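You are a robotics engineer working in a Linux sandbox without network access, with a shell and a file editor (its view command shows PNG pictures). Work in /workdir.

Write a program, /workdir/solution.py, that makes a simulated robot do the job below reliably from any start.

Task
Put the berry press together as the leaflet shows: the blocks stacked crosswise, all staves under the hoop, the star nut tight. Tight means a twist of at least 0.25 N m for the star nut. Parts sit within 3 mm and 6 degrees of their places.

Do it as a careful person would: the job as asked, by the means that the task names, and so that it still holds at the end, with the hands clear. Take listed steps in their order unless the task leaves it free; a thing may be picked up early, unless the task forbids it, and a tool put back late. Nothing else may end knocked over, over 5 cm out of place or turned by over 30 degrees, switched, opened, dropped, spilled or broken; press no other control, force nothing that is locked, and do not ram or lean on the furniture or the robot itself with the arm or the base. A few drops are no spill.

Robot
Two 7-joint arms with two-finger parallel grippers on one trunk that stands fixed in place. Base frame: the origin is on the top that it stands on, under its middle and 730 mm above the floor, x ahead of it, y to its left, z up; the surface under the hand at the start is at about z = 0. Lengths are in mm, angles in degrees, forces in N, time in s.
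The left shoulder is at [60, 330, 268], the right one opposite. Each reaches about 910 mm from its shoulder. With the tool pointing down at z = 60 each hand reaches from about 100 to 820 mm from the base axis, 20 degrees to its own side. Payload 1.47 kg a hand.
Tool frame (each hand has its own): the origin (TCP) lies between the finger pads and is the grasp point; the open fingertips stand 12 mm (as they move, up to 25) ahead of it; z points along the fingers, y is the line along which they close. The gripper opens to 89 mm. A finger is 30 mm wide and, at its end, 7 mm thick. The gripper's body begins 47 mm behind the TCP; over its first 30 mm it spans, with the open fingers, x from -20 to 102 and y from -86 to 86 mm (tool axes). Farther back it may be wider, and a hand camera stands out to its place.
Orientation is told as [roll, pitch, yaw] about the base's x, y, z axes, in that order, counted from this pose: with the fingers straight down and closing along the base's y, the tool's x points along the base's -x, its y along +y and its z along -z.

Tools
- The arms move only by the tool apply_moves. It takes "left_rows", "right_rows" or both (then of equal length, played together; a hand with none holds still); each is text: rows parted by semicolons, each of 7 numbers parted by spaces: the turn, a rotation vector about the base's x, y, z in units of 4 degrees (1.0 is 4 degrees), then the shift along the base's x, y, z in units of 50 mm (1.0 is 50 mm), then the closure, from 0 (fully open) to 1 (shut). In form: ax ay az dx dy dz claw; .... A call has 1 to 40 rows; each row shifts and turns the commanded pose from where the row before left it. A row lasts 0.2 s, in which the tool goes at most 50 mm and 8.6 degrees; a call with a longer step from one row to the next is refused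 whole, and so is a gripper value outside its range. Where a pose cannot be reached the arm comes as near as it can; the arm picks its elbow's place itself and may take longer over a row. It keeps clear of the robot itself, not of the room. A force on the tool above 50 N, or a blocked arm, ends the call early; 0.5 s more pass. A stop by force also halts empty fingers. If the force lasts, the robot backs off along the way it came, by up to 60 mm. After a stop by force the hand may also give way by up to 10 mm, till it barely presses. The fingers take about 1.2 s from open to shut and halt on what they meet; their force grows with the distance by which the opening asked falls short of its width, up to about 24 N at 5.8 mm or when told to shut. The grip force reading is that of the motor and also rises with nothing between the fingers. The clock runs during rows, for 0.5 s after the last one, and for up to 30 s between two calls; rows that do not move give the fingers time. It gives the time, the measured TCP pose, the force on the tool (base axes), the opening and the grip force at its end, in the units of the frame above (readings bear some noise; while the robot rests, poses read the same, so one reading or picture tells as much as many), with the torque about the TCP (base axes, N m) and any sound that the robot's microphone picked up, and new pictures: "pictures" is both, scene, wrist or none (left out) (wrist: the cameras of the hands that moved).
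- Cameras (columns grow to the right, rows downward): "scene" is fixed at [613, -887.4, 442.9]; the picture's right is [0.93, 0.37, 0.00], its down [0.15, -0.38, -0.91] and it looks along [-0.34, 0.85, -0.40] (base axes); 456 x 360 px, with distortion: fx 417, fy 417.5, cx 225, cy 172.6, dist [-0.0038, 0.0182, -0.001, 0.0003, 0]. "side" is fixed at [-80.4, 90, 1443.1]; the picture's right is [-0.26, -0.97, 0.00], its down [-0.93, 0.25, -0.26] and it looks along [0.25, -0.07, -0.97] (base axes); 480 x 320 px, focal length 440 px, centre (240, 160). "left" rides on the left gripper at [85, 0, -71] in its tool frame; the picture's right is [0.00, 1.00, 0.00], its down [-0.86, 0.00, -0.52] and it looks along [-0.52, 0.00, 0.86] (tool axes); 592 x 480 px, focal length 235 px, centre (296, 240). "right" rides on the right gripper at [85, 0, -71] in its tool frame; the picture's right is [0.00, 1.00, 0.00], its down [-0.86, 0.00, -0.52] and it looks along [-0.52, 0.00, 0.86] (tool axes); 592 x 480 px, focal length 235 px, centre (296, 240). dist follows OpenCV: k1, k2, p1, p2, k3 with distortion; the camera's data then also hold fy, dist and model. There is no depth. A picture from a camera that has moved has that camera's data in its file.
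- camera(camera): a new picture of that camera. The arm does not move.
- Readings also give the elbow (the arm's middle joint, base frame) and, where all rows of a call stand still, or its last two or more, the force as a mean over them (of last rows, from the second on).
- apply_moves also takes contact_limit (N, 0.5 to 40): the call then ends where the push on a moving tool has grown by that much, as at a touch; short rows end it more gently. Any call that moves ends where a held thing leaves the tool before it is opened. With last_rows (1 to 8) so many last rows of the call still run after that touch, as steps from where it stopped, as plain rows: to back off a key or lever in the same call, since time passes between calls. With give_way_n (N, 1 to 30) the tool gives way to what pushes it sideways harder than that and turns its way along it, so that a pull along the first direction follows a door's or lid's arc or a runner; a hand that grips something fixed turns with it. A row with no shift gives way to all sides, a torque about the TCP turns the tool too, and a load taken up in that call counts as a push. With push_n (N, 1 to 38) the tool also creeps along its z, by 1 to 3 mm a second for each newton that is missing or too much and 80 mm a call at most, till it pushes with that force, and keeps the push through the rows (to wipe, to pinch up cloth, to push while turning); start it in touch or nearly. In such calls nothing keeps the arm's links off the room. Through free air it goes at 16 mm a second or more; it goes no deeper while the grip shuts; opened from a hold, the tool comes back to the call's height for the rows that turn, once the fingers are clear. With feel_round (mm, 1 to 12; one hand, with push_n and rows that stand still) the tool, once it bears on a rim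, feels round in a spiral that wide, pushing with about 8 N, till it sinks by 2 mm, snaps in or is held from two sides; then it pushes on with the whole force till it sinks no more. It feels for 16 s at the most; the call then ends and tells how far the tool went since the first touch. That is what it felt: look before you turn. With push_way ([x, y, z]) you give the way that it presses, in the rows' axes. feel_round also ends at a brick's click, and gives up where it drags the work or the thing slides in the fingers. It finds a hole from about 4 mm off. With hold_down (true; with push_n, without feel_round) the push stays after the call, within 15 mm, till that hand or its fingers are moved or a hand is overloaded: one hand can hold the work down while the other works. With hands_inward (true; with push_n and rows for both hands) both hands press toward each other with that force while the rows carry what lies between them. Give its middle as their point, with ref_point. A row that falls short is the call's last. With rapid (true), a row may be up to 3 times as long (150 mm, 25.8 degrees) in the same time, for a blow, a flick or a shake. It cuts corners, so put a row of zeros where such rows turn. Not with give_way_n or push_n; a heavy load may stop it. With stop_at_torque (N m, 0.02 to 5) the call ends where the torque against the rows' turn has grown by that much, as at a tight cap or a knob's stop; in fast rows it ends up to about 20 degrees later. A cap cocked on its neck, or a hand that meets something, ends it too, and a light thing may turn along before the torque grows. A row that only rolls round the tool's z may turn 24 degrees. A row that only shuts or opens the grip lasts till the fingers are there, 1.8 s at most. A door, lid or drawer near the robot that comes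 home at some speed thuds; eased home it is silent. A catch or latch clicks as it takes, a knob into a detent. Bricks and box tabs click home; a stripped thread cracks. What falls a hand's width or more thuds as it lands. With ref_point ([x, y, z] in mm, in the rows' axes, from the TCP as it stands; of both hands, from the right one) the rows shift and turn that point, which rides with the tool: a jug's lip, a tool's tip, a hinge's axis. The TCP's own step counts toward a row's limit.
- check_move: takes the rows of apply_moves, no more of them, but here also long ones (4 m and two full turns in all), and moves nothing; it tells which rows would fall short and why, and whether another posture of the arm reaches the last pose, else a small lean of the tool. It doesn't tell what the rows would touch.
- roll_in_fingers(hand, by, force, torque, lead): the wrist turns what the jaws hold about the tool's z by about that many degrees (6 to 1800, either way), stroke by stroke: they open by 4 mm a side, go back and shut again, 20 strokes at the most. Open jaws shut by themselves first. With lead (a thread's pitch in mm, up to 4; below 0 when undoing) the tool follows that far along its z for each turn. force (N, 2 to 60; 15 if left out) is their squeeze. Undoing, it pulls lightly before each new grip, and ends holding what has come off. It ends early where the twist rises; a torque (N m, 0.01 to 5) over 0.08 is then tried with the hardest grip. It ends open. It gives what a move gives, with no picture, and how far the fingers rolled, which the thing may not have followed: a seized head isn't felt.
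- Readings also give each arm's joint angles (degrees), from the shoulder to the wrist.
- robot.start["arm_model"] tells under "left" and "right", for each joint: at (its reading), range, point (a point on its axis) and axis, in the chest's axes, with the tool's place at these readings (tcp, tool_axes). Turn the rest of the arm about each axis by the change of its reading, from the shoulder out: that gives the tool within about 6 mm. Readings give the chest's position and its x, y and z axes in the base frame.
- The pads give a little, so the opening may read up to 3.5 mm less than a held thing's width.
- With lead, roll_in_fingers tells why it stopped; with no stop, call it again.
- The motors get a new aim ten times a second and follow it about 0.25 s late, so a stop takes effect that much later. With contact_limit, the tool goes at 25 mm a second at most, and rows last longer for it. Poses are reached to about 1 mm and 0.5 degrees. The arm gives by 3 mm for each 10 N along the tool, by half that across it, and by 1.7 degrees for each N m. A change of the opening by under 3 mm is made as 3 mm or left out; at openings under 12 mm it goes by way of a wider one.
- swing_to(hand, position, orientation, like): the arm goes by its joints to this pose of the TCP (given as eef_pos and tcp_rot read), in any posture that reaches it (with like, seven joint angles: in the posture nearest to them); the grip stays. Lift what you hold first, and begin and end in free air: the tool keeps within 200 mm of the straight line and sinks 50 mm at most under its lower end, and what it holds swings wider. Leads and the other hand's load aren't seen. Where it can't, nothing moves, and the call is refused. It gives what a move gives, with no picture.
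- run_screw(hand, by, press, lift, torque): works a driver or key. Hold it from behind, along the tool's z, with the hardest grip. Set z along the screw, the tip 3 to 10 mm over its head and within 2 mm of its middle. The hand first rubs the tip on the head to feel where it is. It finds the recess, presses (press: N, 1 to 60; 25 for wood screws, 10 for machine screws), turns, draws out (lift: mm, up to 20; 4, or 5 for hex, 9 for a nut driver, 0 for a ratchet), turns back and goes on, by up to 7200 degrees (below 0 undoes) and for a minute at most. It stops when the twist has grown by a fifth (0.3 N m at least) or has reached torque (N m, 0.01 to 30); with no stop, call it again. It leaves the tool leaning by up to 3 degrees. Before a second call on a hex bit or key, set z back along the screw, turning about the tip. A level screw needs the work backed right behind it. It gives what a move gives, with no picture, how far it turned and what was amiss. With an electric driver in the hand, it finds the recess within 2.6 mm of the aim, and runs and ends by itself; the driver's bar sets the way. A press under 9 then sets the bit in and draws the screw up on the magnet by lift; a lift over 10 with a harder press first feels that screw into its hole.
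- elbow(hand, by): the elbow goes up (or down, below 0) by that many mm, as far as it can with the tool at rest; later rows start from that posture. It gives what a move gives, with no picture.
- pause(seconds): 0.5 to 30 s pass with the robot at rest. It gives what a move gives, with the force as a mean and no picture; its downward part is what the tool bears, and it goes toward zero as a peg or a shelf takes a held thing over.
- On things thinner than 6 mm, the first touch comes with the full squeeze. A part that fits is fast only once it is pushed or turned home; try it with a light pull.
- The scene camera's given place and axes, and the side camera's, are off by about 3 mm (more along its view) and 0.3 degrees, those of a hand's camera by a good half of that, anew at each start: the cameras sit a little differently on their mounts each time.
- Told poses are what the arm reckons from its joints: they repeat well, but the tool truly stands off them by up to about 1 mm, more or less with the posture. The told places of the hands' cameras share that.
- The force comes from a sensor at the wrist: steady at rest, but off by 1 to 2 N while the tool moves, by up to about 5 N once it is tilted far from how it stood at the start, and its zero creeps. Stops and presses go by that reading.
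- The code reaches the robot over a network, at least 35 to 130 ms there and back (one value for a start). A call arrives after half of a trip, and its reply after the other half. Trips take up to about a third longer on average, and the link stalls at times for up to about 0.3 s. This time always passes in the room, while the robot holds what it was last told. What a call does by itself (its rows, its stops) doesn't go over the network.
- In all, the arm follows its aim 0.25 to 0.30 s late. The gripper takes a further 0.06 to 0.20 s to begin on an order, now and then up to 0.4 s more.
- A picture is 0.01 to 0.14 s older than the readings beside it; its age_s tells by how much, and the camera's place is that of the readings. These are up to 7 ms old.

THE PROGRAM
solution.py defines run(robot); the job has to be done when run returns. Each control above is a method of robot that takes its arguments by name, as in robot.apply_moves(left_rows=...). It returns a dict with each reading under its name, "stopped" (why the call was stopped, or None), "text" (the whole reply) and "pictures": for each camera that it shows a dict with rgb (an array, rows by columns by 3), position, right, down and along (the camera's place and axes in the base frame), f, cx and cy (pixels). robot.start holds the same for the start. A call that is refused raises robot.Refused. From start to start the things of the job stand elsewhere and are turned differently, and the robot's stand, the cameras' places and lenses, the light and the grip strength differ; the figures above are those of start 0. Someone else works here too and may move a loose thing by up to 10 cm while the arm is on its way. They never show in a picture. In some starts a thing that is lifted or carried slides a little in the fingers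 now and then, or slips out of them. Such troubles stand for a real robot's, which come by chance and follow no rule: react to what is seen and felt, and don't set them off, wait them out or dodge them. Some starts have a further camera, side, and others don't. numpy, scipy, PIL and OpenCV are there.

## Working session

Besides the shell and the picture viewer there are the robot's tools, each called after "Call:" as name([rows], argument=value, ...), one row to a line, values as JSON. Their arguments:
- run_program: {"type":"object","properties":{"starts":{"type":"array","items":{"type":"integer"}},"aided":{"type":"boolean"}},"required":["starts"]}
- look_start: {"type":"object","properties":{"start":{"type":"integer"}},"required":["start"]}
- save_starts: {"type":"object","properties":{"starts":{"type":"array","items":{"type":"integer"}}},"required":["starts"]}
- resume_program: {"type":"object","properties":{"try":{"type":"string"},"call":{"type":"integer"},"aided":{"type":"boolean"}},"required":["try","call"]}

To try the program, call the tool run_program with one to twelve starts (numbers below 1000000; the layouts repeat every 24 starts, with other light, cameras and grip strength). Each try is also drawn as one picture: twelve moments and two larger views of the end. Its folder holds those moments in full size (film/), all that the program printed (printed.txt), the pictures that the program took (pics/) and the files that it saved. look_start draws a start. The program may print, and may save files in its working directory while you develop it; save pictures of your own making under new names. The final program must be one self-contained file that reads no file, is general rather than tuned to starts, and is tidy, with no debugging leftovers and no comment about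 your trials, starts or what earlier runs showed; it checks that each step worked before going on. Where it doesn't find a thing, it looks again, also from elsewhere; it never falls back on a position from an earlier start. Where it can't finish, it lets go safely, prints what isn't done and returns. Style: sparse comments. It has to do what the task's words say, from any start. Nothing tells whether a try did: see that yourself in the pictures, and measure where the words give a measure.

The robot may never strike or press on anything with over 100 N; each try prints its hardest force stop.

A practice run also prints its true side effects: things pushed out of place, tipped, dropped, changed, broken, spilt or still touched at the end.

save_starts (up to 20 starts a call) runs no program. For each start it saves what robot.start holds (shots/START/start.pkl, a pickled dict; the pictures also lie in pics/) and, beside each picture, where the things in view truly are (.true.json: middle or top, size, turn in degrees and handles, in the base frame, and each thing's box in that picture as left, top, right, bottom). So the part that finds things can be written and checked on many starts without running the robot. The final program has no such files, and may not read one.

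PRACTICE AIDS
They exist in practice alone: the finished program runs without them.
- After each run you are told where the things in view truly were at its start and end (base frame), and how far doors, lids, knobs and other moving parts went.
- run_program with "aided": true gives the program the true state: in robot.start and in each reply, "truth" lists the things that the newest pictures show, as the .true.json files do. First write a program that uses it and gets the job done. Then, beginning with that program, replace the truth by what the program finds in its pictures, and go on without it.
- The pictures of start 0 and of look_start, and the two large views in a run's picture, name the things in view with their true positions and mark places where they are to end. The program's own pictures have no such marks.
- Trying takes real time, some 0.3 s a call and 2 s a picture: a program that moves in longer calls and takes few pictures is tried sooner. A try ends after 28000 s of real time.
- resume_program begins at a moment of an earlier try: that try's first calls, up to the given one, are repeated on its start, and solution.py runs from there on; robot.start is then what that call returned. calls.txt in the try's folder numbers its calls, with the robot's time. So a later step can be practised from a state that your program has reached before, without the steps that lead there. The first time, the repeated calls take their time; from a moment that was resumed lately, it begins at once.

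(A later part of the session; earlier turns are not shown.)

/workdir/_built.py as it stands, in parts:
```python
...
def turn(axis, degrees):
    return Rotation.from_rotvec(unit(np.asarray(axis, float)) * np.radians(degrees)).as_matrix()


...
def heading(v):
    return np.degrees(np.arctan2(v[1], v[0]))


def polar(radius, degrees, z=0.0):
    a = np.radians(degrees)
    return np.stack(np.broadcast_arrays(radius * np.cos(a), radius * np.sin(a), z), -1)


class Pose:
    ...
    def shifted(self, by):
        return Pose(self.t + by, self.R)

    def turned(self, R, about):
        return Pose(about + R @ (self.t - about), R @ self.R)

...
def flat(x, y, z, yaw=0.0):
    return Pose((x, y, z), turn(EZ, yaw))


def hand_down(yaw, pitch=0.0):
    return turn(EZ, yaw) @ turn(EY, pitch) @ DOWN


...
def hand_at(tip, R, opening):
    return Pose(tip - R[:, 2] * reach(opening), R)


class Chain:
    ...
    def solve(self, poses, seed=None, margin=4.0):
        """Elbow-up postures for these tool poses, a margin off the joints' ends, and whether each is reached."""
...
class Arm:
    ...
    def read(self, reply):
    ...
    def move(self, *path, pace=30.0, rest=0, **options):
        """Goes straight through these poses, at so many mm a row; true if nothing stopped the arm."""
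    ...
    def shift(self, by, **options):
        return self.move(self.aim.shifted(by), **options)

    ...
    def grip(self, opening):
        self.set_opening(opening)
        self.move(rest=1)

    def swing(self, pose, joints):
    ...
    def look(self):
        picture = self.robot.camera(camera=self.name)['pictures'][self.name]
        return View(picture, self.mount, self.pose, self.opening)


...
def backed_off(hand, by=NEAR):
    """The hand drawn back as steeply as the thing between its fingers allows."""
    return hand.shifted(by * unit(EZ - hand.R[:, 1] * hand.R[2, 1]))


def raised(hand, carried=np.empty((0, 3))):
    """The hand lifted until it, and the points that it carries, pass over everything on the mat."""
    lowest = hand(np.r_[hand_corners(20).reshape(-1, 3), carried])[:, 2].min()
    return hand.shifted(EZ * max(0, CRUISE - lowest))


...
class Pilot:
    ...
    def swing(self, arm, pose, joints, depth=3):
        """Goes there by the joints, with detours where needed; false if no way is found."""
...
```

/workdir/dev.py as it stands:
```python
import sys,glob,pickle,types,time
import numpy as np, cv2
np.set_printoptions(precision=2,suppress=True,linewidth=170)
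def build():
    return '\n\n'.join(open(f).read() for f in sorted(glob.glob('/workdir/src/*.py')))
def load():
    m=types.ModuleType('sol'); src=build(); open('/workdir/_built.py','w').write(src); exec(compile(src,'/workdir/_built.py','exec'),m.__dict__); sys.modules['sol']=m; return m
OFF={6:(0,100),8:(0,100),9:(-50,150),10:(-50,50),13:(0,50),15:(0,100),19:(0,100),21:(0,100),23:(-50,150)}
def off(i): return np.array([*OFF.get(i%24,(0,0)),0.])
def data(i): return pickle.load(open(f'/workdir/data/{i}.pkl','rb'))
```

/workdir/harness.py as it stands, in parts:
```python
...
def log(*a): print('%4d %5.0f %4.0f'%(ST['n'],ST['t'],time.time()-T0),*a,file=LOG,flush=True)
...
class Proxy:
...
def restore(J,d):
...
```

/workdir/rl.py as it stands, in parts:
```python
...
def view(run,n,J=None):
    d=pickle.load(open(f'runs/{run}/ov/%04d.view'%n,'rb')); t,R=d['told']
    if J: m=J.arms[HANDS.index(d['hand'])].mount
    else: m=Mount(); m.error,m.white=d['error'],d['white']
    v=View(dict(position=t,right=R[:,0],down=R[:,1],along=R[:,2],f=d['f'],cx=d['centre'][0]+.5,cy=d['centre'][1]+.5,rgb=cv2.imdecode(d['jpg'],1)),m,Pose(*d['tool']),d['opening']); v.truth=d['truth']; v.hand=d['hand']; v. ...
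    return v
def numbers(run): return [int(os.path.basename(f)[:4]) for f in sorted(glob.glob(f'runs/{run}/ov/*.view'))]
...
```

```bash
cd /workdir && cat > showv.py <<'EOF'
# showv.py RUN OUT n1 n2 ... : montage of the views at or before these call numbers
import sys
from rl import *
run,out=sys.argv[1:3]; N=numbers(run); ims=[]
for a in sys.argv[3:]:
    n=max(k for k in N if k<=int(a)); d=pickle.load(open(f'runs/{run}/ov/%04d.view'%n,'rb')); im=cv2.imdecode(d['jpg'],1)[...,::-1].copy()
    im=cv2.resize(im[60:380,136:456],None,fx=1.5,fy=1.5,interpolation=cv2.INTER_CUBIC); cv2.putText(im,str(n),(5,20),0,.6,(0,255,0),2); ims.append(im)
while len(ims)%3: ims.append(ims[0]*0)
cv2.imwrite(out,np.vstack([np.hstack(ims[i:i+3]) for i in range(0,len(ims),3)]))
EOF
python3 showv.py 039_start11 /tmp/a.png 596 592 588; python3 showv.py 039_start0 /tmp/b.png 234 230 226; python3 -c "
import cv2,numpy as np; cv2.imwrite('/tmp/c.png',np.vstack([cv2.imread('/tmp/a.png'),cv2.imread('/tmp/b.png')]))"; sed -n 142,168p src/c_shapes.py
```

```text
PRESS, PLATE, NUT, RACK = make_press(), make_plate(), make_nut(), make_rack()
STRAINER = Shape('strainer').outline(circle(52), 3).outline(circle(10.6, step=3), 19).outline(circle(6.1)[::-1], 19)
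STRAINER.pad(circle(52), 0, 3).pad(circle(10.6), 3, 19).solid(36, 36, 0, 3)
DISC = Shape('thrust disc').outline(circle(29, step=3), 10).outline(circle(29, step=4), 0, up=-EZ)
DISC.outline(circle(8)[::-1], 10).pad(circle(29), 0, 10).solid(20, 20, 0, 10)
HOOP = Shape('hoop').outline(circle(77.6), 18).outline(circle(56.5)[::-1], 18).outline(circle(77.6, step=8), 0, 8, up=-EZ)
HOOP.rings([77.6], 0).rings([77.6], 9).rings((56.5, 67, 77.6), 18)
BLOCK = Shape('block', 4, functools.partial(wooden, 4, 35)).box((74, 22, 26), 6)
STAVE = Shape('stave', 10, functools.partial(wooden, 22, 80), 0.53).box((31, 12, 100), 6, rounding=0.75)
BOARD = Shape('leaflet', convincing=0.42).box((420, 305, 4), 12, 5, 0).solid(210, 150, -80, 1)
BOARD_SLOPE = 60.0
UNDERLAY = Shape('mat', convincing=0.3).outline(oblong(*MAT_HALF), MAT, 15)
UNDERLAY.skin = Shape('rim').outline(oblong(*MAT_HALF), MAT, 4).points



def make_stand():
    """The robot's camera mast and the feet of its arms."""
    stand = Shape('stand').pad(circle(46), 0, 55).pad(oblong(74, 26) - 6 * EX, 60, 105, 6).pad(circle(30) - 30 * EX, 100, 300, 8)
    for y in (-330, 330):
        stand.pad(circle(64) + (60, y, 0), 0, 13).pad(circle(52) + (60, y, 0), 13, 150, 6)
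        stand.pad(circle(64) + (60, y, 0), 150, 330, 8).solid(42, 42, 14, 300, 60, y)
    return stand.solid(32, 32, 0, 85).solid(74, 26, 85, 104, -6)
```

View /tmp/c.png

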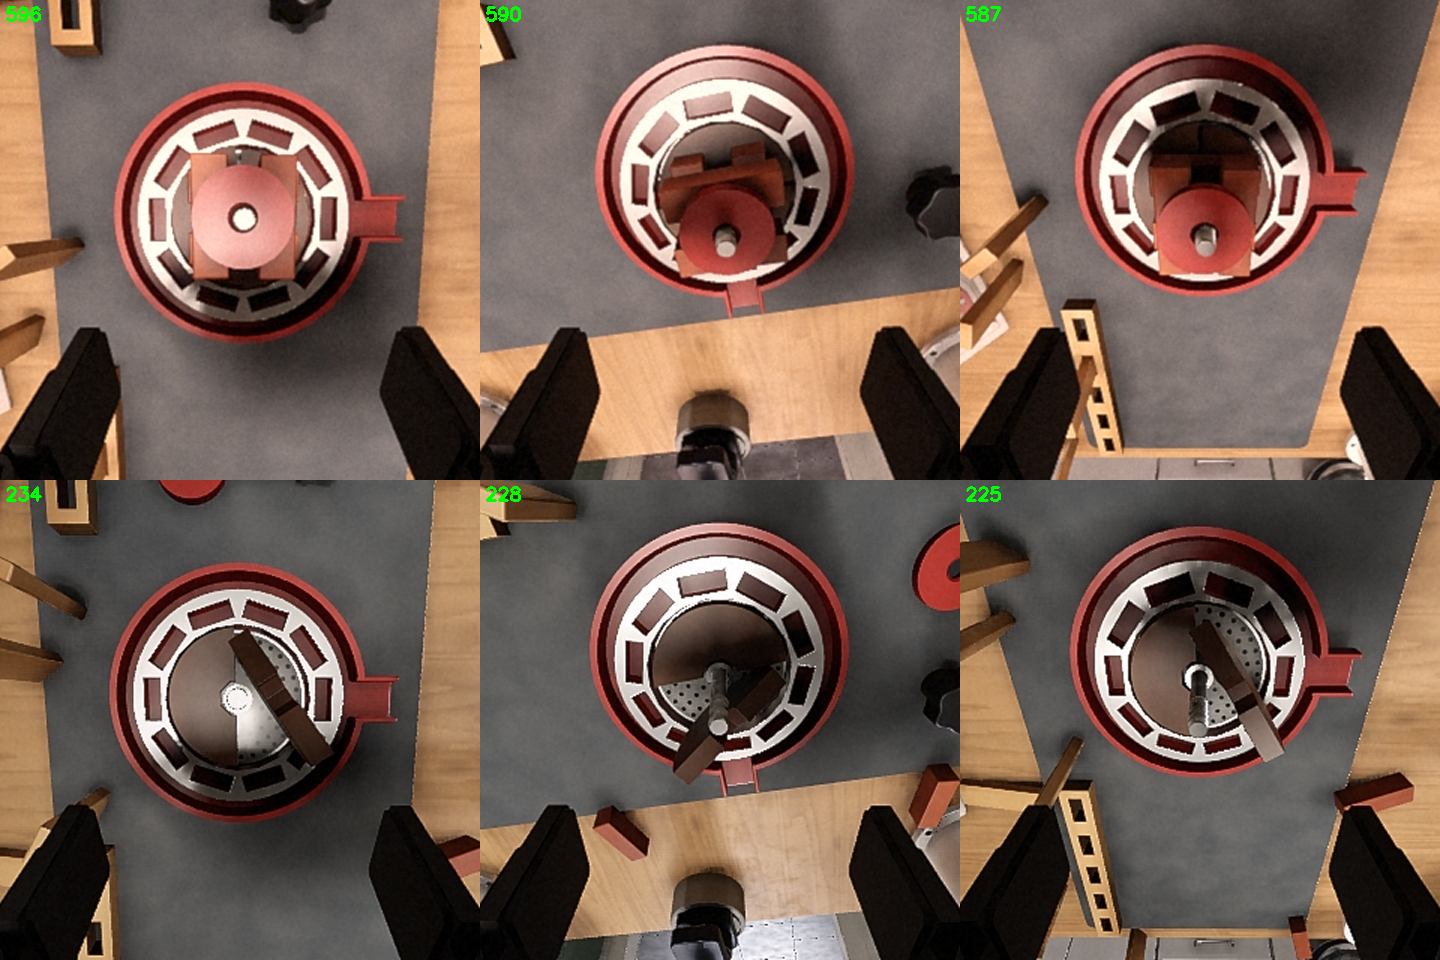

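```bash
cd /workdir && cat > solution.py <<'EOF'
exec(open('/workdir/harness.py').read())
def run(robot):
    robot=Proxy(robot); d=pickle.load(open('/workdir/runs/039_start12/ov/0239_plan.state','rb')); robot.start={**d['start'],**robot.start}
    J=Job(robot); restore(J,d); arm=J.arms[1]; P=vec(340,-75,0)
    def truth():
        arm.look(); L=sorted([k for k in ST['truth'] if 'plate' in k['name'] or 'strainer' in k['name']],key=lambda k:-k['centre'][0])
        log('TRUTH',[(k['centre'],k['yaw']) for k in L]); k=L[0]
        return flat(*(vec(*k['centre'])-polar(26,k['yaw']+90))[:2],39.6,k['yaw'])
    first=True
    for name,op,push,deg,sh,tilt,side in (('flat5',28,5,12,0,0,0),('flat12',28,12,-12,0,0,0),('shut5',0,5,12,0,0,0),('shut12',0,12,-12,0,0,0),('corner',28,5,12,0,15,0),('flat3',28,2.5,-12,0,0,0),('shift',28,5,0,5,0,0),('shift',28,5,0,-5,0,0)):
        pl=truth()
        R=hand_down(heading(pl.R[:,0])-90,-tilt)
        hand=hand_at(pl(vec(0,31+tilt/3,19+15*np.sin(np.radians(tilt)))),R,op)
        arm.grip(op)
        if first: top=raised(backed_off(hand)); arm.swing(top,arm.chain.solve([top])[0][0]); first=False
        arm.move(backed_off(hand),hand,contact_limit=4,pace=8)
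        arm.shift(-9*EZ,pace=1.3,contact_limit=3); a=arm.aim
        log('TEST',name,deg,sh)
        arm.move(*(a.turned(turn(EZ,deg*s),P).shifted(EY*sh*s) for s in np.linspace(0,1,7)),pace=2,push_n=push)
        arm.shift(10*EZ,pace=5); arm.aim=arm.pose; arm.shift(45*EZ); arm.aim=arm.pose
    truth()
EOF
```

```text
(no output)
```

Call:
resume_program(try="039_start12", call=239, aided=true)

```text
start 12: the program ran to its end; ended at 416 s after 58 calls; force stops 0; side effects: none; picture: runs/040_start12/film.png
truly, at the start (base frame, mm): round strainer middle [360.0, 110.0, 18.0], turned -90.0 degrees; half pressing plate middle [391.0, 260.0, 16.0], turned -90.0 degrees; half pressing plate middle [306.0, 260.0, 16.0], turned -90.0 degrees; press block middle [67.0, 195.0, 13.0], turned -15.0 degrees; press block middle [182.0, 105.0, 21.0], turned -62.0 degrees; press block middle [120.0, -158.0, 13.0], turned -155.0 degrees; press block middle [249.0, -309.0, 21.0], turned -173.0 degrees; red thrust disc middle [390.0, -245.0, 13.0], turned -90.0 degrees; basket stave middle [506.0, 133.0, 58.0], turned -80.0 degrees; basket stave middle [561.0, 7.0, 14.0], turned 94.0 degrees; basket stave middle [470.0, 193.0, 58.0], turned -90.0 degrees; basket stave middle [506.0, 315.0, 58.0], turned -158.0 degrees; basket stave middle [543.0, 255.0, 50.0], turned 115.0 degrees; basket stave middle [459.0, -53.0, 58.0], turned -95.0 degrees; basket stave middle [501.0, -136.0, 58.0], turned 100.0 degrees; basket stave middle [470.0, -343.0, 58.0], turned -90.0 degrees
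truly, at the end (base frame, mm): round strainer middle [340.0, -74.0, 46.0], turned 133.0 degrees; half pressing plate middle [312.0, -78.0, 48.0], turned 101.0 degrees; half pressing plate middle [368.0, -68.0, 48.0], turned -77.0 degrees; press block middle [67.0, 195.0, 13.0], turned -15.0 degrees; press block middle [182.0, 105.0, 21.0], turned -62.0 degrees; press block middle [120.0, -158.0, 13.0], turned -155.0 degrees; press block middle [249.0, -309.0, 21.0], turned -173.0 degrees; red thrust disc middle [390.0, -245.0, 13.0], turned -90.0 degrees; basket stave middle [506.0, 133.0, 58.0], turned -80.0 degrees; basket stave middle [561.0, 7.0, 14.0], turned 94.0 degrees; basket stave middle [470.0, 193.0, 58.0], turned -90.0 degrees; basket stave middle [506.0, 315.0, 58.0], turned -158.0 degrees; basket stave middle [543.0, 255.0, 50.0], turned 115.0 degrees; basket stave middle [459.0, -53.0, 58.0], turned -95.0 degrees; basket stave middle [501.0, -136.0, 58.0], turned 100.0 degrees; basket stave middle [470.0, -343.0, 58.0], turned -90.0 degrees
```

```bash
cd /workdir; grep -E -A1 "TRUTH|TEST" runs/040_start12/log.txt | grep -v "^--" | cut -c1-190
```

```text
   1     0  254 TRUTH [([367.0, -71.0, 48.0], -86.0), ([339.0, -75.0, 46.0], 129.0), ([314.0, -75.0, 48.0], 90.0)]
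   2   329  256       . apply r (340.5 -23.2 220.3) (0.1 23.2 90.1) F (-0.4 0.3 -0.6) op 28.4 j7 108 
   5   337  267 TEST flat5 12 0
   6   341  292       . apply r (371.2 -63.7 81.3) (0.0 0.2 -164.0) F (-0.1 -0.7 4.1) op 28.4 j7 25 
   9   343  297 TRUTH [([368.0, -71.0, 48.0], -85.0), ([339.0, -75.0, 46.0], 129.0), ([314.0, -76.0, 48.0], 91.0)]
  10   343  297       . apply r (370.1 -64.6 134.2) (0.0 0.2 -163.9) F (0.1 0.1 -0.1) op 28.4 j7 24 
  12   348  305 TEST flat12 -12 0
  13   351  328       . apply r (375.9 -73.7 81.1) (-0.3 0.1 173.1) F (0.6 1.8 9.6) op 29.2 j7 46 
  16   353  334 TRUTH [([368.0, -71.0, 48.0], -86.0), ([339.0, -75.0, 46.0], 129.0), ([314.0, -75.0, 48.0], 90.0)]
  17   355  335       . apply r (373.3 -77.2 130.1) (-0.1 0.0 172.9) F (0.0 -0.1 0.0) op 0.0 j7 46 
  19   360  343 TEST shut5 12 0
  20   363  363       . apply r (373.1 -63.0 80.6) (0.2 0.0 -164.2) F (0.9 -3.3 6.6) op 0.0 j7 25 
  23   365  368 TRUTH [([368.0, -67.0, 48.0], -78.0), ([340.0, -74.0, 46.0], 132.0), ([313.0, -76.0, 48.0], 96.0)]
  24   366  368       . apply r (371.6 -62.9 133.5) (0.1 -0.2 -164.1) F (-0.1 0.1 0.0) op 0.0 j7 24 
  26   370  375 TEST shut12 -12 0
  27   373  398       . apply r (375.6 -68.6 80.6) (-0.5 0.2 -179.4) F (-1.9 3.4 11.4) op 0.0 j7 39 
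  30   375  405 TRUTH [([368.0, -69.0, 48.0], -79.0), ([340.0, -74.0, 46.0], 132.0), ([313.0, -77.0, 48.0], 96.0)]
  31   377  406       . apply r (373.7 -73.1 128.9) (-0.1 -0.1 -179.8) F (-0.1 -0.1 0.2) op 28.1 j7 39 
  33   382  412 TEST corner 12 0
  34   385  430       . apply r (382.5 -56.9 82.4) (0.0 -14.4 -157.2) F (1.2 -0.7 4.6) op 28.4 j7 14 
  37   387  435 TRUTH [([365.0, -66.0, 48.0], -74.0), ([339.0, -74.0, 46.0], 133.0), ([312.0, -78.0, 48.0], 101.0)]
  38   388  436       . apply r (380.0 -57.4 134.2) (0.0 -14.9 -157.2) F (-0.1 0.0 -0.3) op 28.1 j7 14 
  40   393  442 TEST flat3 -12 0
  41   396  464       . apply r (372.6 -69.6 81.3) (0.0 0.1 -175.6) F (-0.2 1.1 2.9) op 28.1 j7 36 
  44   398  468 TRUTH [([366.0, -67.0, 48.0], -77.0), ([339.0, -75.0, 46.0], 133.0), ([312.0, -78.0, 48.0], 101.0)]
  45   399  469       . apply r (371.9 -70.0 136.1) (0.0 0.0 -175.7) F (0.0 -0.1 -0.1) op 28.1 j7 35 
  47   404  475 TEST shift 0 5
  48   406  488       . apply r (372.1 -62.1 81.1) (0.3 0.0 -167.3) F (-0.6 -2.5 5.2) op 28.4 j7 29 
  51   407  493 TRUTH [([367.0, -66.0, 48.0], -77.0), ([340.0, -74.0, 46.0], 133.0), ([313.0, -78.0, 48.0], 101.0)]
  52   408  493       . apply r (371.5 -61.3 134.8) (0.3 -0.2 -167.1) F (0.1 0.0 0.0) op 28.1 j7 28 
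  54   412  498 TEST shift 0 -5
  55   414  511       . apply r (372.7 -67.6 81.4) (0.0 0.1 -167.1) F (-0.1 1.7 5.0) op 28.4 j7 28 
  58   416  515 TRUTH [([368.0, -68.0, 48.0], -77.0), ([340.0, -74.0, 46.0], 133.0), ([312.0, -78.0, 48.0], 101.0)]
```

```bash
cd /workdir && wc -l src/*.py && cat dev.py && cat harness.py && cat /tmp/stub.py
```

```text
   109 src/a_base.py
   193 src/b_arm.py
   204 src/c_shapes.py
   291 src/d_vision.py
   246 src/e_search.py
   443 src/f_plan.py
    99 src/g_scene.py
    74 src/h_pilot.py
   267 src/i_watch.py
   312 src/j_job.py
  2238 total
import sys,glob,pickle,types,time
import numpy as np, cv2
np.set_printoptions(precision=2,suppress=True,linewidth=170)
def build():
    return '\n\n'.join(open(f).read() for f in sorted(glob.glob('/workdir/src/*.py')))
def load():
    m=types.ModuleType('sol'); src=build(); open('/workdir/_built.py','w').write(src); exec(compile(src,'/workdir/_built.py','exec'),m.__dict__); sys.modules['sol']=m; return m
OFF={6:(0,100),8:(0,100),9:(-50,150),10:(-50,50),13:(0,50),15:(0,100),19:(0,100),21:(0,100),23:(-50,150)}
def off(i): return np.array([*OFF.get(i%24,(0,0)),0.])
def data(i): return pickle.load(open(f'/workdir/data/{i}.pkl','rb'))
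import os
os.environ.setdefault('OMP_NUM_THREADS','1')
import sys; sys.path.insert(0,'/workdir')
import dev,pickle,cv2,time,traceback,functools,numpy as np
cv2.setNumThreads(1)
S=dev.load(); globals().update({k:v for k,v in S.__dict__.items() if not k.startswith('__')})
open('built.py','w').write(dev.build())
LOG=open('log.txt','w'); T0=time.time(); ST=dict(n=0,t=0,truth={},pic=0,rt=0,job=None,view=None)
os.makedirs('ov',exist_ok=True)
def log(*a): print('%4d %5.0f %4.0f'%(ST['n'],ST['t'],time.time()-T0),*a,file=LOG,flush=True)
NAME={'round strainer':STRAINER,'half pressing plate':PLATE,'press block':BLOCK,'red thrust disc':DISC,'basket stave':STAVE}
def f1(v): return '('+' '.join('%.1f'%x for x in np.ravel(v))+')'
def desc(t):
    R=t.pose.R; return '%s %s y%.1f t%.1f sc%.2f%s'%(t.shape.name,f1(t.middle),heading(R[:,0]),angle(R[:,2],EZ),t.score,'L' if t.level else '')
def err(t):
    L=[k for k in ST['truth'] if NAME.get(k['name']) is t.shape]
    if not L: return ''
    k=min(L,key=lambda k:norm(np.array(k['centre'])-t.middle)); e=t.middle-k['centre']
    if norm(e)>25: return ''
    return 'ERR%s true y%s t%s'%(f1(e),k['yaw'],k['tilt'])
class Proxy:
    def __init__(s,r): s.r=r; s.start=r.start; s.Refused=r.Refused
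    def __getattr__(s,name):
        f=getattr(s.r,name)
        def call(**k):
            t=time.time(); ST['n']+=1
            try: r=f(**k)
            except s.r.Refused as e:
                log('   REFUSED',name,str(e)[:200]); raise
            ST['rt']+=time.time()-t; ST['t']=r.get('time',ST['t'])
            if name=='camera': ST['truth']=r.get('truth',[])
            hand=k.get('hand') or k.get('camera') or ('left' if 'left_rows' in k else 'right')
            if name=='check_move':
                if 'every row is in reach' not in r['text']: log('   CHECK',r['text'][:300])
            elif name!='camera':
                log('      .',name[:5],hand[0],f1(r[hand+'_eef_pos']),f1(r[hand+'_tcp_rot']),'F',f1(r[hand+'_wrist_force']),'op',r[hand+'_opening'],'j7 %.0f'%r[hand+'_joint angles'][6],(r.get('stopped') or '').replace('the force on the tool changed by as much as was asked','TOUCH').split('; the commanded')[0][:160])
                snd=[v for kk,v in r.items() if 'sound' in kk or 'heard' in kk]
                if snd: log('   SOUND',snd)
            return r
        return call
COL={'stave':(0,255,0),'block':(255,255,0),'base':(0,255,255)}
def overlay(view,tag,things=None):
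    allt=ST['job'].scene.things; s=2
    im=cv2.resize(view.rgb[...,::-1],None,fx=s,fy=s,interpolation=cv2.INTER_CUBIC)
    for t in things or allt:
        if not len(t.shape.points): continue
        m=Match(t,[view],allt)
        for u,v in view.project(t.pose(t.shape.points[m.index])):
            cv2.circle(im,(int(((u+.5)*s-.5)*16),int(((v+.5)*s-.5)*16)),16,COL.get(t.shape.name,(255,0,255)),-1,cv2.LINE_AA,4)
    cv2.imwrite('ov/%04d_%s.jpg'%(view.n,tag),im,[1,88])
def dump(tag):
    J=ST['job']
    d=dict(things=[(t.shape.name,t.pose.t,t.pose.R,t.score,t.level,t.moves,[(i,j) for i,st in enumerate(STAGES) for j,q in enumerate(st.seats) if q is t.seat]) for t in J.scene.things],
        arms=[dict(error=a.mount.error.copy(),white=a.mount.white,claw=a.claw,aim=(a.aim.t,a.aim.R),load=J.scene.things.index(a.load) if a.load in J.scene.things else None,hold=a.hold and (a.hold.t,a.hold.R),width=a.width) for a in J.arms],start={k:v for k,v in J.robot.start.items() if k!='pictures'})
    pickle.dump(d,open('ov/%04d_%s.state'%(ST['n'],tag),'wb'))
def wrap(cls,name,before=None,after=None):
    raw=cls.__dict__[name]; static=isinstance(raw,staticmethod); f=raw.__func__ if static else raw
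    def g(*a,**k):
        c=before(*a,**k) if before else None
        try: r=f(*a,**k)
        except Trouble as e:
            if after: after(c,e,*a,**k)
            raise
        if after: after(c,r,*a,**k)
        return r
    setattr(cls,name,staticmethod(g) if static else g)
def a_look(c,v,arm):
    v.n=ST['n']; ST['view']=v
    pickle.dump(dict(jpg=cv2.imencode('.png',v.rgb)[1],told=(v.told.t,v.told.R),f=v.f,centre=v.centre,tool=(v.tool.t,v.tool.R),opening=arm.opening,hand=arm.name,error=arm.mount.error.copy(),white=arm.mount.white,truth=ST['truth'],hold=arm.load and (arm.load.shape.name,arm.hold.t,arm.hold.R,arm.taken.hand.R),things=[(t.shape.name,t.pose.t,t.pose.R,t.level,bool(t.seat)) for t in ST['job'].scene.things]),open('ov/%04d.view'%v.n,'wb'))
wrap(Arm,'look',after=a_look)
def a_survey(c,r,w,*a,**k):
    log('SURVEY',r or '',[f1(a.mount.error*[1,1,1,10,10,10]) for a in w.arms],'missing',[(s.name,w.scene.missing(s)) for s in (RACK,BOARD,*PARTS) if w.scene.missing(s)])
    for t in w.scene.things[1:]:
        if t not in c: log('    ',desc(t),err(t))
wrap(Watch,'survey',lambda w:[],a_survey)
wrap(Watch,'find_missing',lambda w,*a,**k:(log('FIND',a and a[0]),list(w.scene.things))[1],a_survey)
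def a_gone(c,r,w,things,views,*a):
    if r: log('  GONE',[desc(t) for t in r]); overlay(views[-1],'gone')
wrap(Watch,'gone',after=a_gone)
def a_refine(c,r,w,t,views):
    log('   refine',desc(t),'moved',f1(t.pose.t-c.t),'%.1f'%c.gap(t.pose)[1],err(t),r or ''); overlay(views[-1],'refine',[t])
wrap(Watch,'refine',lambda w,t,v:t.pose,a_refine)
wrap(Watch,'review',lambda w,t,v:t.pose,a_refine)
wrap(Watch,'audit',lambda w,v:log('AUDIT',len(v)),lambda c,r,w,v:[log('    ',desc(t),'seat' if t.seat else 'LOOSE',err(t),r or '') for t in w.scene.parts if norm((t.middle-w.scene.press.pose.t)[:2])<110 and not t.seat])
def a_press(c,r,w,views): log('   press moved',f1(w.scene.press.pose.t-c.t),'%.2f'%c.gap(w.scene.press.pose)[1],r if isinstance(r,Exception) else f1(np.r_[r.t,rotvec(r.R)]))
wrap(Watch,'refine_press',lambda w,v:w.scene.press.pose,a_press)
def a_load(c,r,w,arm,view):
    d=arm.hold@c.inv(); t=arm.load
    log('   load',desc(t),'in hand',f1(arm.hold(t.shape.middle)-c(t.shape.middle)),f1(rotvec(d.R)),err(t)); overlay(view,'load',[t,w.scene.press])
wrap(Watch,'follow_load',lambda w,arm,v:arm.hold,a_load)
def a_plan(c,m,j,st):
    if isinstance(m,Exception): return log('PLAN failed',st.name,m)
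    if isinstance(m,Drag): return log('PLAN drag %.1fs'%(time.time()-c),desc(m.thing),m.arm.name,f1(m.goal.t),'gap %.1f'%m.pick.gap)
    if isinstance(m,Shove): return log('PLAN shove ASIDE %.1fs'%(time.time()-c),desc(m.thing),m.arm.name,f1(m.by),'gap %.1f'%m.pick.gap)
    log('PLAN',st.name,'%.1fs'%(time.time()-c),desc(m.thing),m.arm.name,'final' if isinstance(m.put.pose,Goal) else 'ASIDE','to',f1(m.put.pose.t),'gap %.1f %.1f'%(m.pick.gap,m.put.gap),'cost %.1f %.1f %.1f'%(m.pick.cost,m.pick.grasp.cost,m.put.cost),'w',m.pick.grasp.width,'op',m.pick.opening,m.put.opening,'tilt %d %d'%(angle(m.pick.hand.R[:,2],-EZ),angle(m.put.hand.R[:,2],-EZ)))
wrap(Job,'plan',lambda j,st:(dump('plan'),time.time())[1],a_plan)
def a_lower(c,r,j,arm,target,stage): log('  LOWER',r or '','calls',ST['n']-c[0],'height %.1f'%(arm.load.pose.t[2]-target.t[2]),'side',f1((arm.aim.t-c[1])[:2]))
wrap(Job,'lower',lambda j,arm,*a:(ST['n'],arm.aim.t),a_lower)
def a_check(c,r,j,arm,t,seat):
    log('  CHECK',desc(t),'seated' if t.seat else 'NOT SEATED' if seat else 'aside',f1(misfit(t,j.scene.press.pose@seat)) if seat else '',err(t),r or '')
wrap(Job,'check',after=a_check)
class Abort(Exception): pass
def b_step(j,st):
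    n=sum(bool(t.seat) for t in j.scene.parts); ST['best']=max(ST.get('best',0),n); ST.setdefault('cnt',collections.Counter())[n]+=1
    if n<ST['best']-ST.get('back',2) or ST['cnt'][n]>ST.get('limit',9) or n>=ST.get('upto',99): raise Abort('%d seated, best %d'%(n,ST['best']))
wrap(Job,'step',b_step,lambda c,r,*a:r and log('TROUBLE',r))
wrap(Job,'recover',after=lambda c,r,*a:r and log('TROUBLE in recover',r))
wrap(Planner,'put_down',lambda p,arm,goals:log('  REPLAN put',len(goals)))
def b_roll(*a,**k):
    if ST.get('noroll'): raise Abort('nut engaged')
wrap(Arm,'roll',b_roll)
wrap(Job,'feel_top',after=lambda c,r,*a:log('  NUT TOP',r))
AIM=open('aim.txt','w')
wrap(Arm,'move',after=lambda c,r,a,*p,**k:print(ST['n'],a.name,int(r is True),int('contact_limit' in k),int(bool(a.load)),*np.round(np.r_[a.aim.t,a.pose.t-a.aim.t,rotvec(a.pose.R@a.aim.R.T)],2),file=AIM,flush=True))
wrap(Job,'trim',lambda j,arm,t:(ST['n'],arm.load.pose.t-t.t),lambda c,r,j,arm,t:log('  TRIM',ST['n']-c[0],f1(c[1]),f1(arm.load.pose.t-t.t)))
init=Job.__init__
def init2(s,r): init(s,r); ST['job']=s
Job.__init__=init2
SH={s.name:s for s in (STAND,PRESS,UNDERLAY,RACK,BOARD,HOOP,STRAINER,DISC,PLATE,NUT,BLOCK,STAVE)}
def restore(J,d):
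    J.scene.things[:]=[]
    for n,t,R,sc,lv,mv,seat in d['things']:
        k=Thing(SH[n],Pose(t,Rotation.from_matrix(R).as_matrix()),sc); k.level,k.moves=lv,mv; k.seat=STAGES[seat[0][0]].seats[seat[0][1]] if seat else None; J.scene.things.append(k)
    J.scene.shift_press(J.scene.press.pose)
    for k in J.scene.things:
        if k.seat and 'snap' in ST: k.pose=J.scene.press.pose@k.seat
    for a,e in zip(J.arms,d['arms']):
        a.mount.error,a.mount.white,a.claw,a.aim,a.width=e['error'],e['white'],e['claw'],Pose(*e['aim']),e['width']
        a.aim=a.pose if max(a.aim.gap(a.pose))>3 else a.aim
        if e['load'] is not None: a.load,a.hold=J.scene.things[e['load']],Pose(*e['hold'])
def main(robot,state=None):
    robot=Proxy(robot)
    if state:
        d=pickle.load(open(state,'rb')); robot.start={**d['start'],**robot.start}; ST['n']=int(os.path.basename(state)[:4])
        Watch.survey=lambda w:restore(ST['job'],d)
    try: S.run(robot)
    except Abort as e:
        log('ABORT',e); print('ABORT',e)
    except Exception:
        log('CRASH',traceback.format_exc()); print('CRASH')
    log('END','undone',[s.name for s in ST['job'].scene.undone()],'robot time %.0f'%ST['rt'])
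def inject(plan,seed=0):
    """plan: {seated count: share of the descent}: the load is let go over the press"""
    import re
    rng=np.random.default_rng(seed+int(re.search(r'start(\d+)',os.getcwd()).group(1)))
    plan=dict(plan(rng)); log('INJECT plan',plan); old=Job.line_up
    def line_up(j,arm,way,stage):
        n=sum(bool(t.seat) for t in j.scene.parts)
        if stage is not ASIDE and n in plan:
            share=plan.pop(n); thing=arm.load
            hover=way.hand.shifted(EZ*(stage.hover-stage.drop))
            arm.move(arm.aim.toward(hover,share),contact_limit=8)
            log('INJECT drop',thing.shape.name,'share %.2f'%share,f1(thing.middle))
            arm.grip(min(89,arm.opening+4)); arm.move(rest=3); arm.grip(0)
            if arm.empty:
                j.doubts.append([thing,j.scene.press]); raise Trouble('injected drop')
        return old(j,arm,way,stage)
    Job.line_up=line_up
exec(open('/workdir/harness.py').read())
ST['limit']=7
ST['noroll']=True
def run(robot): main(robot)
```

```bash
cd /workdir && cat src/a_base.py src/b_arm.py
```

```text
"""Assembles the berry press as its leaflet shows, guided by the hand cameras and the wrist force."""
import collections
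import contextlib
import functools
import itertools

import cv2
import numpy as np
from scipy.spatial import cKDTree
from scipy.spatial.transform import Rotation

HANDS = ('left', 'right')
EX, EY, EZ = np.eye(3)
DOWN = np.diag([-1.0, 1.0, -1.0])


class Trouble(Exception):
    """A step did not work out."""


class Lost(Trouble):
    """Things are not where, or as, they were thought to be."""

    def __init__(self, things):
        super().__init__('could not make out or take hold of: ' + (', '.join(thing.shape.name for thing in things) or 'a part'))
        self.things = things


# ---------------------------------------------------------------- geometry

def vec(*values):
    return np.array(values, float)


def norm(v):
    return np.linalg.norm(v, axis=-1)


def unit(v):
    return v / (norm(v)[..., None] + 1e-12)


def turn(axis, degrees):
    return Rotation.from_rotvec(unit(np.asarray(axis, float)) * np.radians(degrees)).as_matrix()


def rotvec(R):
    return Rotation.from_matrix(R).as_rotvec(degrees=True)


def from_rotvec(degrees):
    return Rotation.from_rotvec(degrees, degrees=True).as_matrix()


def angle(a, b):
    return np.degrees(np.arccos(np.clip(unit(a) @ unit(b), -1, 1)))


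def heading(v):
    return np.degrees(np.arctan2(v[1], v[0]))


def polar(radius, degrees, z=0.0):
    a = np.radians(degrees)
    return np.stack(np.broadcast_arrays(radius * np.cos(a), radius * np.sin(a), z), -1)


class Pose:
    def __init__(self, t=(0, 0, 0), R=np.eye(3)):
        self.t = np.array(t, float)
        self.R = np.array(R, float)

    def __call__(self, points):
        return np.asarray(points, float) @ self.R.T + self.t

    def __matmul__(self, other):
        return Pose(self(other.t), self.R @ other.R)

    def local(self, points):
        return (np.asarray(points, float) - self.t) @ self.R

    def inv(self):
        return Pose(-self.t @ self.R, self.R.T)

    def shifted(self, by):
        return Pose(self.t + by, self.R)

    def turned(self, R, about):
        return Pose(about + R @ (self.t - about), R @ self.R)

    def toward(self, other, share):
        step = from_rotvec(rotvec(other.R @ self.R.T) * share)
        return Pose(self.t + (other.t - self.t) * share, step @ self.R)

    def gap(self, other):
        return norm(other.t - self.t), norm(rotvec(other.R @ self.R.T))


def flat(x, y, z, yaw=0.0):
    return Pose((x, y, z), turn(EZ, yaw))


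def hand_down(yaw, pitch=0.0):
    return turn(EZ, yaw) @ turn(EY, pitch) @ DOWN


def box_distance(points, half):
    d = np.abs(points) - half
    return norm(np.maximum(d, 0)) + np.minimum(d.max(-1), 0)
# ---------------------------------------------------------------- arms

FULL_OPENING = 89.0
LINK_RADIUS, SELF_GAP = 55.0, 58.0
SPHERE = np.concatenate([polar(np.cos(a), np.arange(0, 360, 24), np.sin(a)) for a in np.linspace(-1.2, 1.2, 7)])
CAMERA = vec(85, 0, -71)


def reach(opening):
    """How far the fingertips stand ahead of the TCP."""
    return np.sqrt(55.0 ** 2 - (opening / 2 - 9) ** 2) - 30


def hand_at(tip, R, opening):
    return Pose(tip - R[:, 2] * reach(opening), R)


class Chain:
    """Kinematics of one arm, for many postures at once."""

    def __init__(self, start, name):
        model = start['arm_model'][name]
        chest = Pose(start['chest position'], np.transpose(start['chest axes']))
        self.home = vec(*model['at'])
        self.limits = np.array(model['range'], float)
        self.points = chest(model['point'])
        self.axes = unit(np.array(model['axis'], float) @ chest.R.T)
        self.skew = np.cross(np.eye(3), self.axes[:, None, :])
        self.tool = Pose(chest(model['tcp']), Rotation.from_matrix(chest.R @ np.transpose(model['tool_axes'])).as_matrix())

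    def forward(self, joints):
        a = np.radians(joints - self.home)[..., None, None]
        turns = np.eye(3) + np.sin(a) * self.skew + (1 - np.cos(a)) * (self.skew @ self.skew)
        R, t = np.tile(np.eye(3), (len(joints), 1, 1)), np.zeros((len(joints), 3))
        points, axes = np.empty((2, len(joints), 7, 3))
        for i in range(7):
            points[:, i], axes[:, i] = R @ self.points[i] + t, R @ self.axes[i]
            R = R @ turns[:, i]
            t = points[:, i] - R @ self.points[i]
        return R @ self.tool.t + t, R @ self.tool.R, points, axes

    def pose(self, joints):
        t, R, _, _ = self.forward(joints[None])
        return Pose(t[0], R[0])

    def solve(self, poses, seed=None, margin=4.0):
        """Elbow-up postures for these tool poses, a margin off the joints' ends, and whether each is reached."""
        goal_t, goal_R = np.array([p.t for p in poses]), np.array([p.R for p in poses])
        if seed is None:
            joints = np.tile(vec(0, -10, 0, 115, 0, 70, 0), (len(poses), 1))
            for i, wanted in ((0, goal_t - 200 * goal_R[:, :, 2] - self.points[0]), (6, goal_R[:, :, 0] + 0.5 * goal_R[:, :, 2])):
                t, R, _, axes = self.forward(joints)
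                now = R[:, :, 0] if i else t - self.points[0]
                joints[:, i] += np.sign(axes[:, i, 2]) * (heading(wanted.T) - heading(now.T))
                joints[:, i] = (joints[:, i] + 180) % 360 - 180
        else:
            joints = np.broadcast_to(seed, (len(poses), 7)).astype(float)
        for step in range(40):
            t, R, points, axes = self.forward(joints)
            error = np.c_[(goal_t - t) / 300, np.radians(rotvec(goal_R @ R.transpose(0, 2, 1)))]
            J = np.concatenate([np.cross(axes, t[:, None] - points) / 300, axes], 2)
            J[:, 6] *= (np.abs(joints[:, 6:]) < self.limits[6, 1] - margin - 1) | (joints[:, 6:] * np.sum(J[:, 6] * error, 1, keepdims=True) < 0)
            inverse = J @ np.linalg.inv(J.transpose(0, 2, 1) @ J + 3e-4 * np.eye(6))
            change = np.degrees(inverse @ error[..., None])
            if seed is None and step < 25:
                wish = -joints * vec(0, 0, 0.5, 0, 0.1, 0, 0)
                change += (np.eye(7) - inverse @ J.transpose(0, 2, 1)) @ wish[..., None]
            size = np.abs(change).max(1)
            joints += change[..., 0] * np.minimum(1, 20 / (size + 1e-9))
            joints = np.clip(joints, self.limits[:, 0] + margin, self.limits[:, 1] - margin)
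            if size.max() < 0.02:
                break
        return joints, norm(error) < 0.004


def links(points):
    """Middles of the balls that fill an arm, from the shoulder out."""
    joints = points[:, [1, 2, 3, 5, 6]]
    return np.concatenate([np.linspace(joints[:, k], joints[:, k + 1], n, axis=1) for k, n in enumerate((8, 2, 9, 3))], 1)


class Arm:
    def __init__(self, robot, name):
        self.robot, self.name = robot, name
        self.side = 1 if name == 'left' else -1
        self.chain, self.mount = Chain(robot.start, name), Mount()
        self.claw, self.width = 0.0, 0.0
        self.load = self.hold = self.taken = None
        self.shunned = []
        self.home = Pose((270, 470 * self.side, 350), hand_down(-80 * self.side))
        self.home_joints = self.chain.solve([self.home])[0][0]
        balls = links(self.chain.forward(self.home_joints[None])[2])[0]
        balls = np.r_[balls, balls[:1] - np.outer((40, 80, 120), EZ)]
        self.home_skin = np.r_[(balls[:, None] + (LINK_RADIUS + SELF_GAP) * SPHERE).reshape(-1, 3),
                               self.home(hand_corners(FULL_OPENING).reshape(-1, 3))]
        self.read(robot.start)
        self.aim = self.pose

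    def read(self, reply):
        def value(key):
            return np.array(reply[f'{self.name}_{key}'], float)

        self.pose = Pose(value('eef_pos'), Rotation.from_euler('xyz', value('tcp_rot'), degrees=True).as_matrix() @ DOWN)
        self.joints, self.opening = value('joint angles'), float(value('opening'))
        self.force, self.stopped = value('wrist_force'), reply.get('stopped')
        if self.load:
            self.load.pose = self.pose @ self.hold
        return reply

    @property
    def carried(self):
        return self.hold(self.load.shape.skin) if self.load else np.empty((0, 3))

    @property
    def empty(self):
        return self.opening < self.width - 5

    @contextlib.contextmanager
    def trying(self, hand):
        """A hand pose that leads to trouble is not planned again."""
        try:
            yield
        except Trouble:
            if not (self.load and self.empty):
                self.shunned.append(hand)
            raise

    def shuns(self, hand):
        return any(np.less(hand.gap(bad), (11, 20)).all() for bad in self.shunned)

    def rows(self, poses):
        steps = [np.r_[rotvec(b.R @ a.R.T) / 4, (b.t - a.t) / 50, self.claw] for a, b in zip(poses, poses[1:])]
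        return {f'{self.name}_rows': ';'.join(' '.join(f'{v:.5f}' for v in step) for step in steps)}

    def move(self, *path, pace=30.0, rest=0, **options):
        """Goes straight through these poses, at so many mm a row; true if nothing stopped the arm."""
        poses = [self.aim]
        for goal, step in zip(path, np.broadcast_to(pace, len(path))):
            start = poses[-1]
            distance, degrees = start.gap(goal)
            count = int(max(1, np.ceil(distance / step), np.ceil(degrees / min(8, 1 + step / 4))))
            poses += [start.toward(goal, (k + 1) / count) for k in range(count)]
        poses += poses[-1:] * rest
        for first in range(0, len(poses) - 1, 40):
            part = poses[first:first + 41]
            self.read(self.robot.apply_moves(**self.rows(part), **options))
            self.aim = self.pose if 'push_n' in options else part[-1]
            if self.stopped:
                passed = [a.toward(b, share) for a, b in zip(part, part[1:]) for share in np.linspace(0, 1, 11)]
                nearest = min(passed, key=lambda pose: sum(pose.gap(self.pose)))
                self.aim = nearest if nearest.gap(self.pose)[0] < 4 else self.pose
                return False
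        return True

    def shift(self, by, **options):
        return self.move(self.aim.shifted(by), **options)

    def go(self, *path, **options):
        """A move through free air that has to arrive."""
        if not self.move(*path, **options) or max(self.pose.gap(path[-1])) > 3:
            raise Trouble(f'the {self.name} hand did not get through')

    def reaches(self, *path):
        return 'every row is in reach' in self.robot.check_move(**self.rows([self.aim, *path]))['text']

    def set_opening(self, opening):
        """The fingers go there with the next move."""
        self.claw = float(np.clip(1 - opening / FULL_OPENING, 0, 1))

    def grip(self, opening):
        self.set_opening(opening)
        self.move(rest=1)

    def swing(self, pose, joints):
        angles = Rotation.from_matrix(pose.R @ DOWN).as_euler('xyz', degrees=True)
        try:
            self.read(self.robot.swing_to(hand=self.name, position=pose.t.tolist(), orientation=angles.tolist(), like=joints.tolist()))
        except self.robot.Refused:
            return False
        self.aim = pose
        if self.stopped or max(self.pose.gap(pose)) > 4:
            self.aim = self.pose
            raise Trouble(f'the {self.name} arm was stopped on its way')
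        return True

    def roll(self, by, **options):
        self.read(self.robot.roll_in_fingers(hand=self.name, by=by, force=20, **options))
        self.aim = self.pose
        self.set_opening(self.opening)

    def look(self):
        picture = self.robot.camera(camera=self.name)['pictures'][self.name]
        return View(picture, self.mount, self.pose, self.opening)
```

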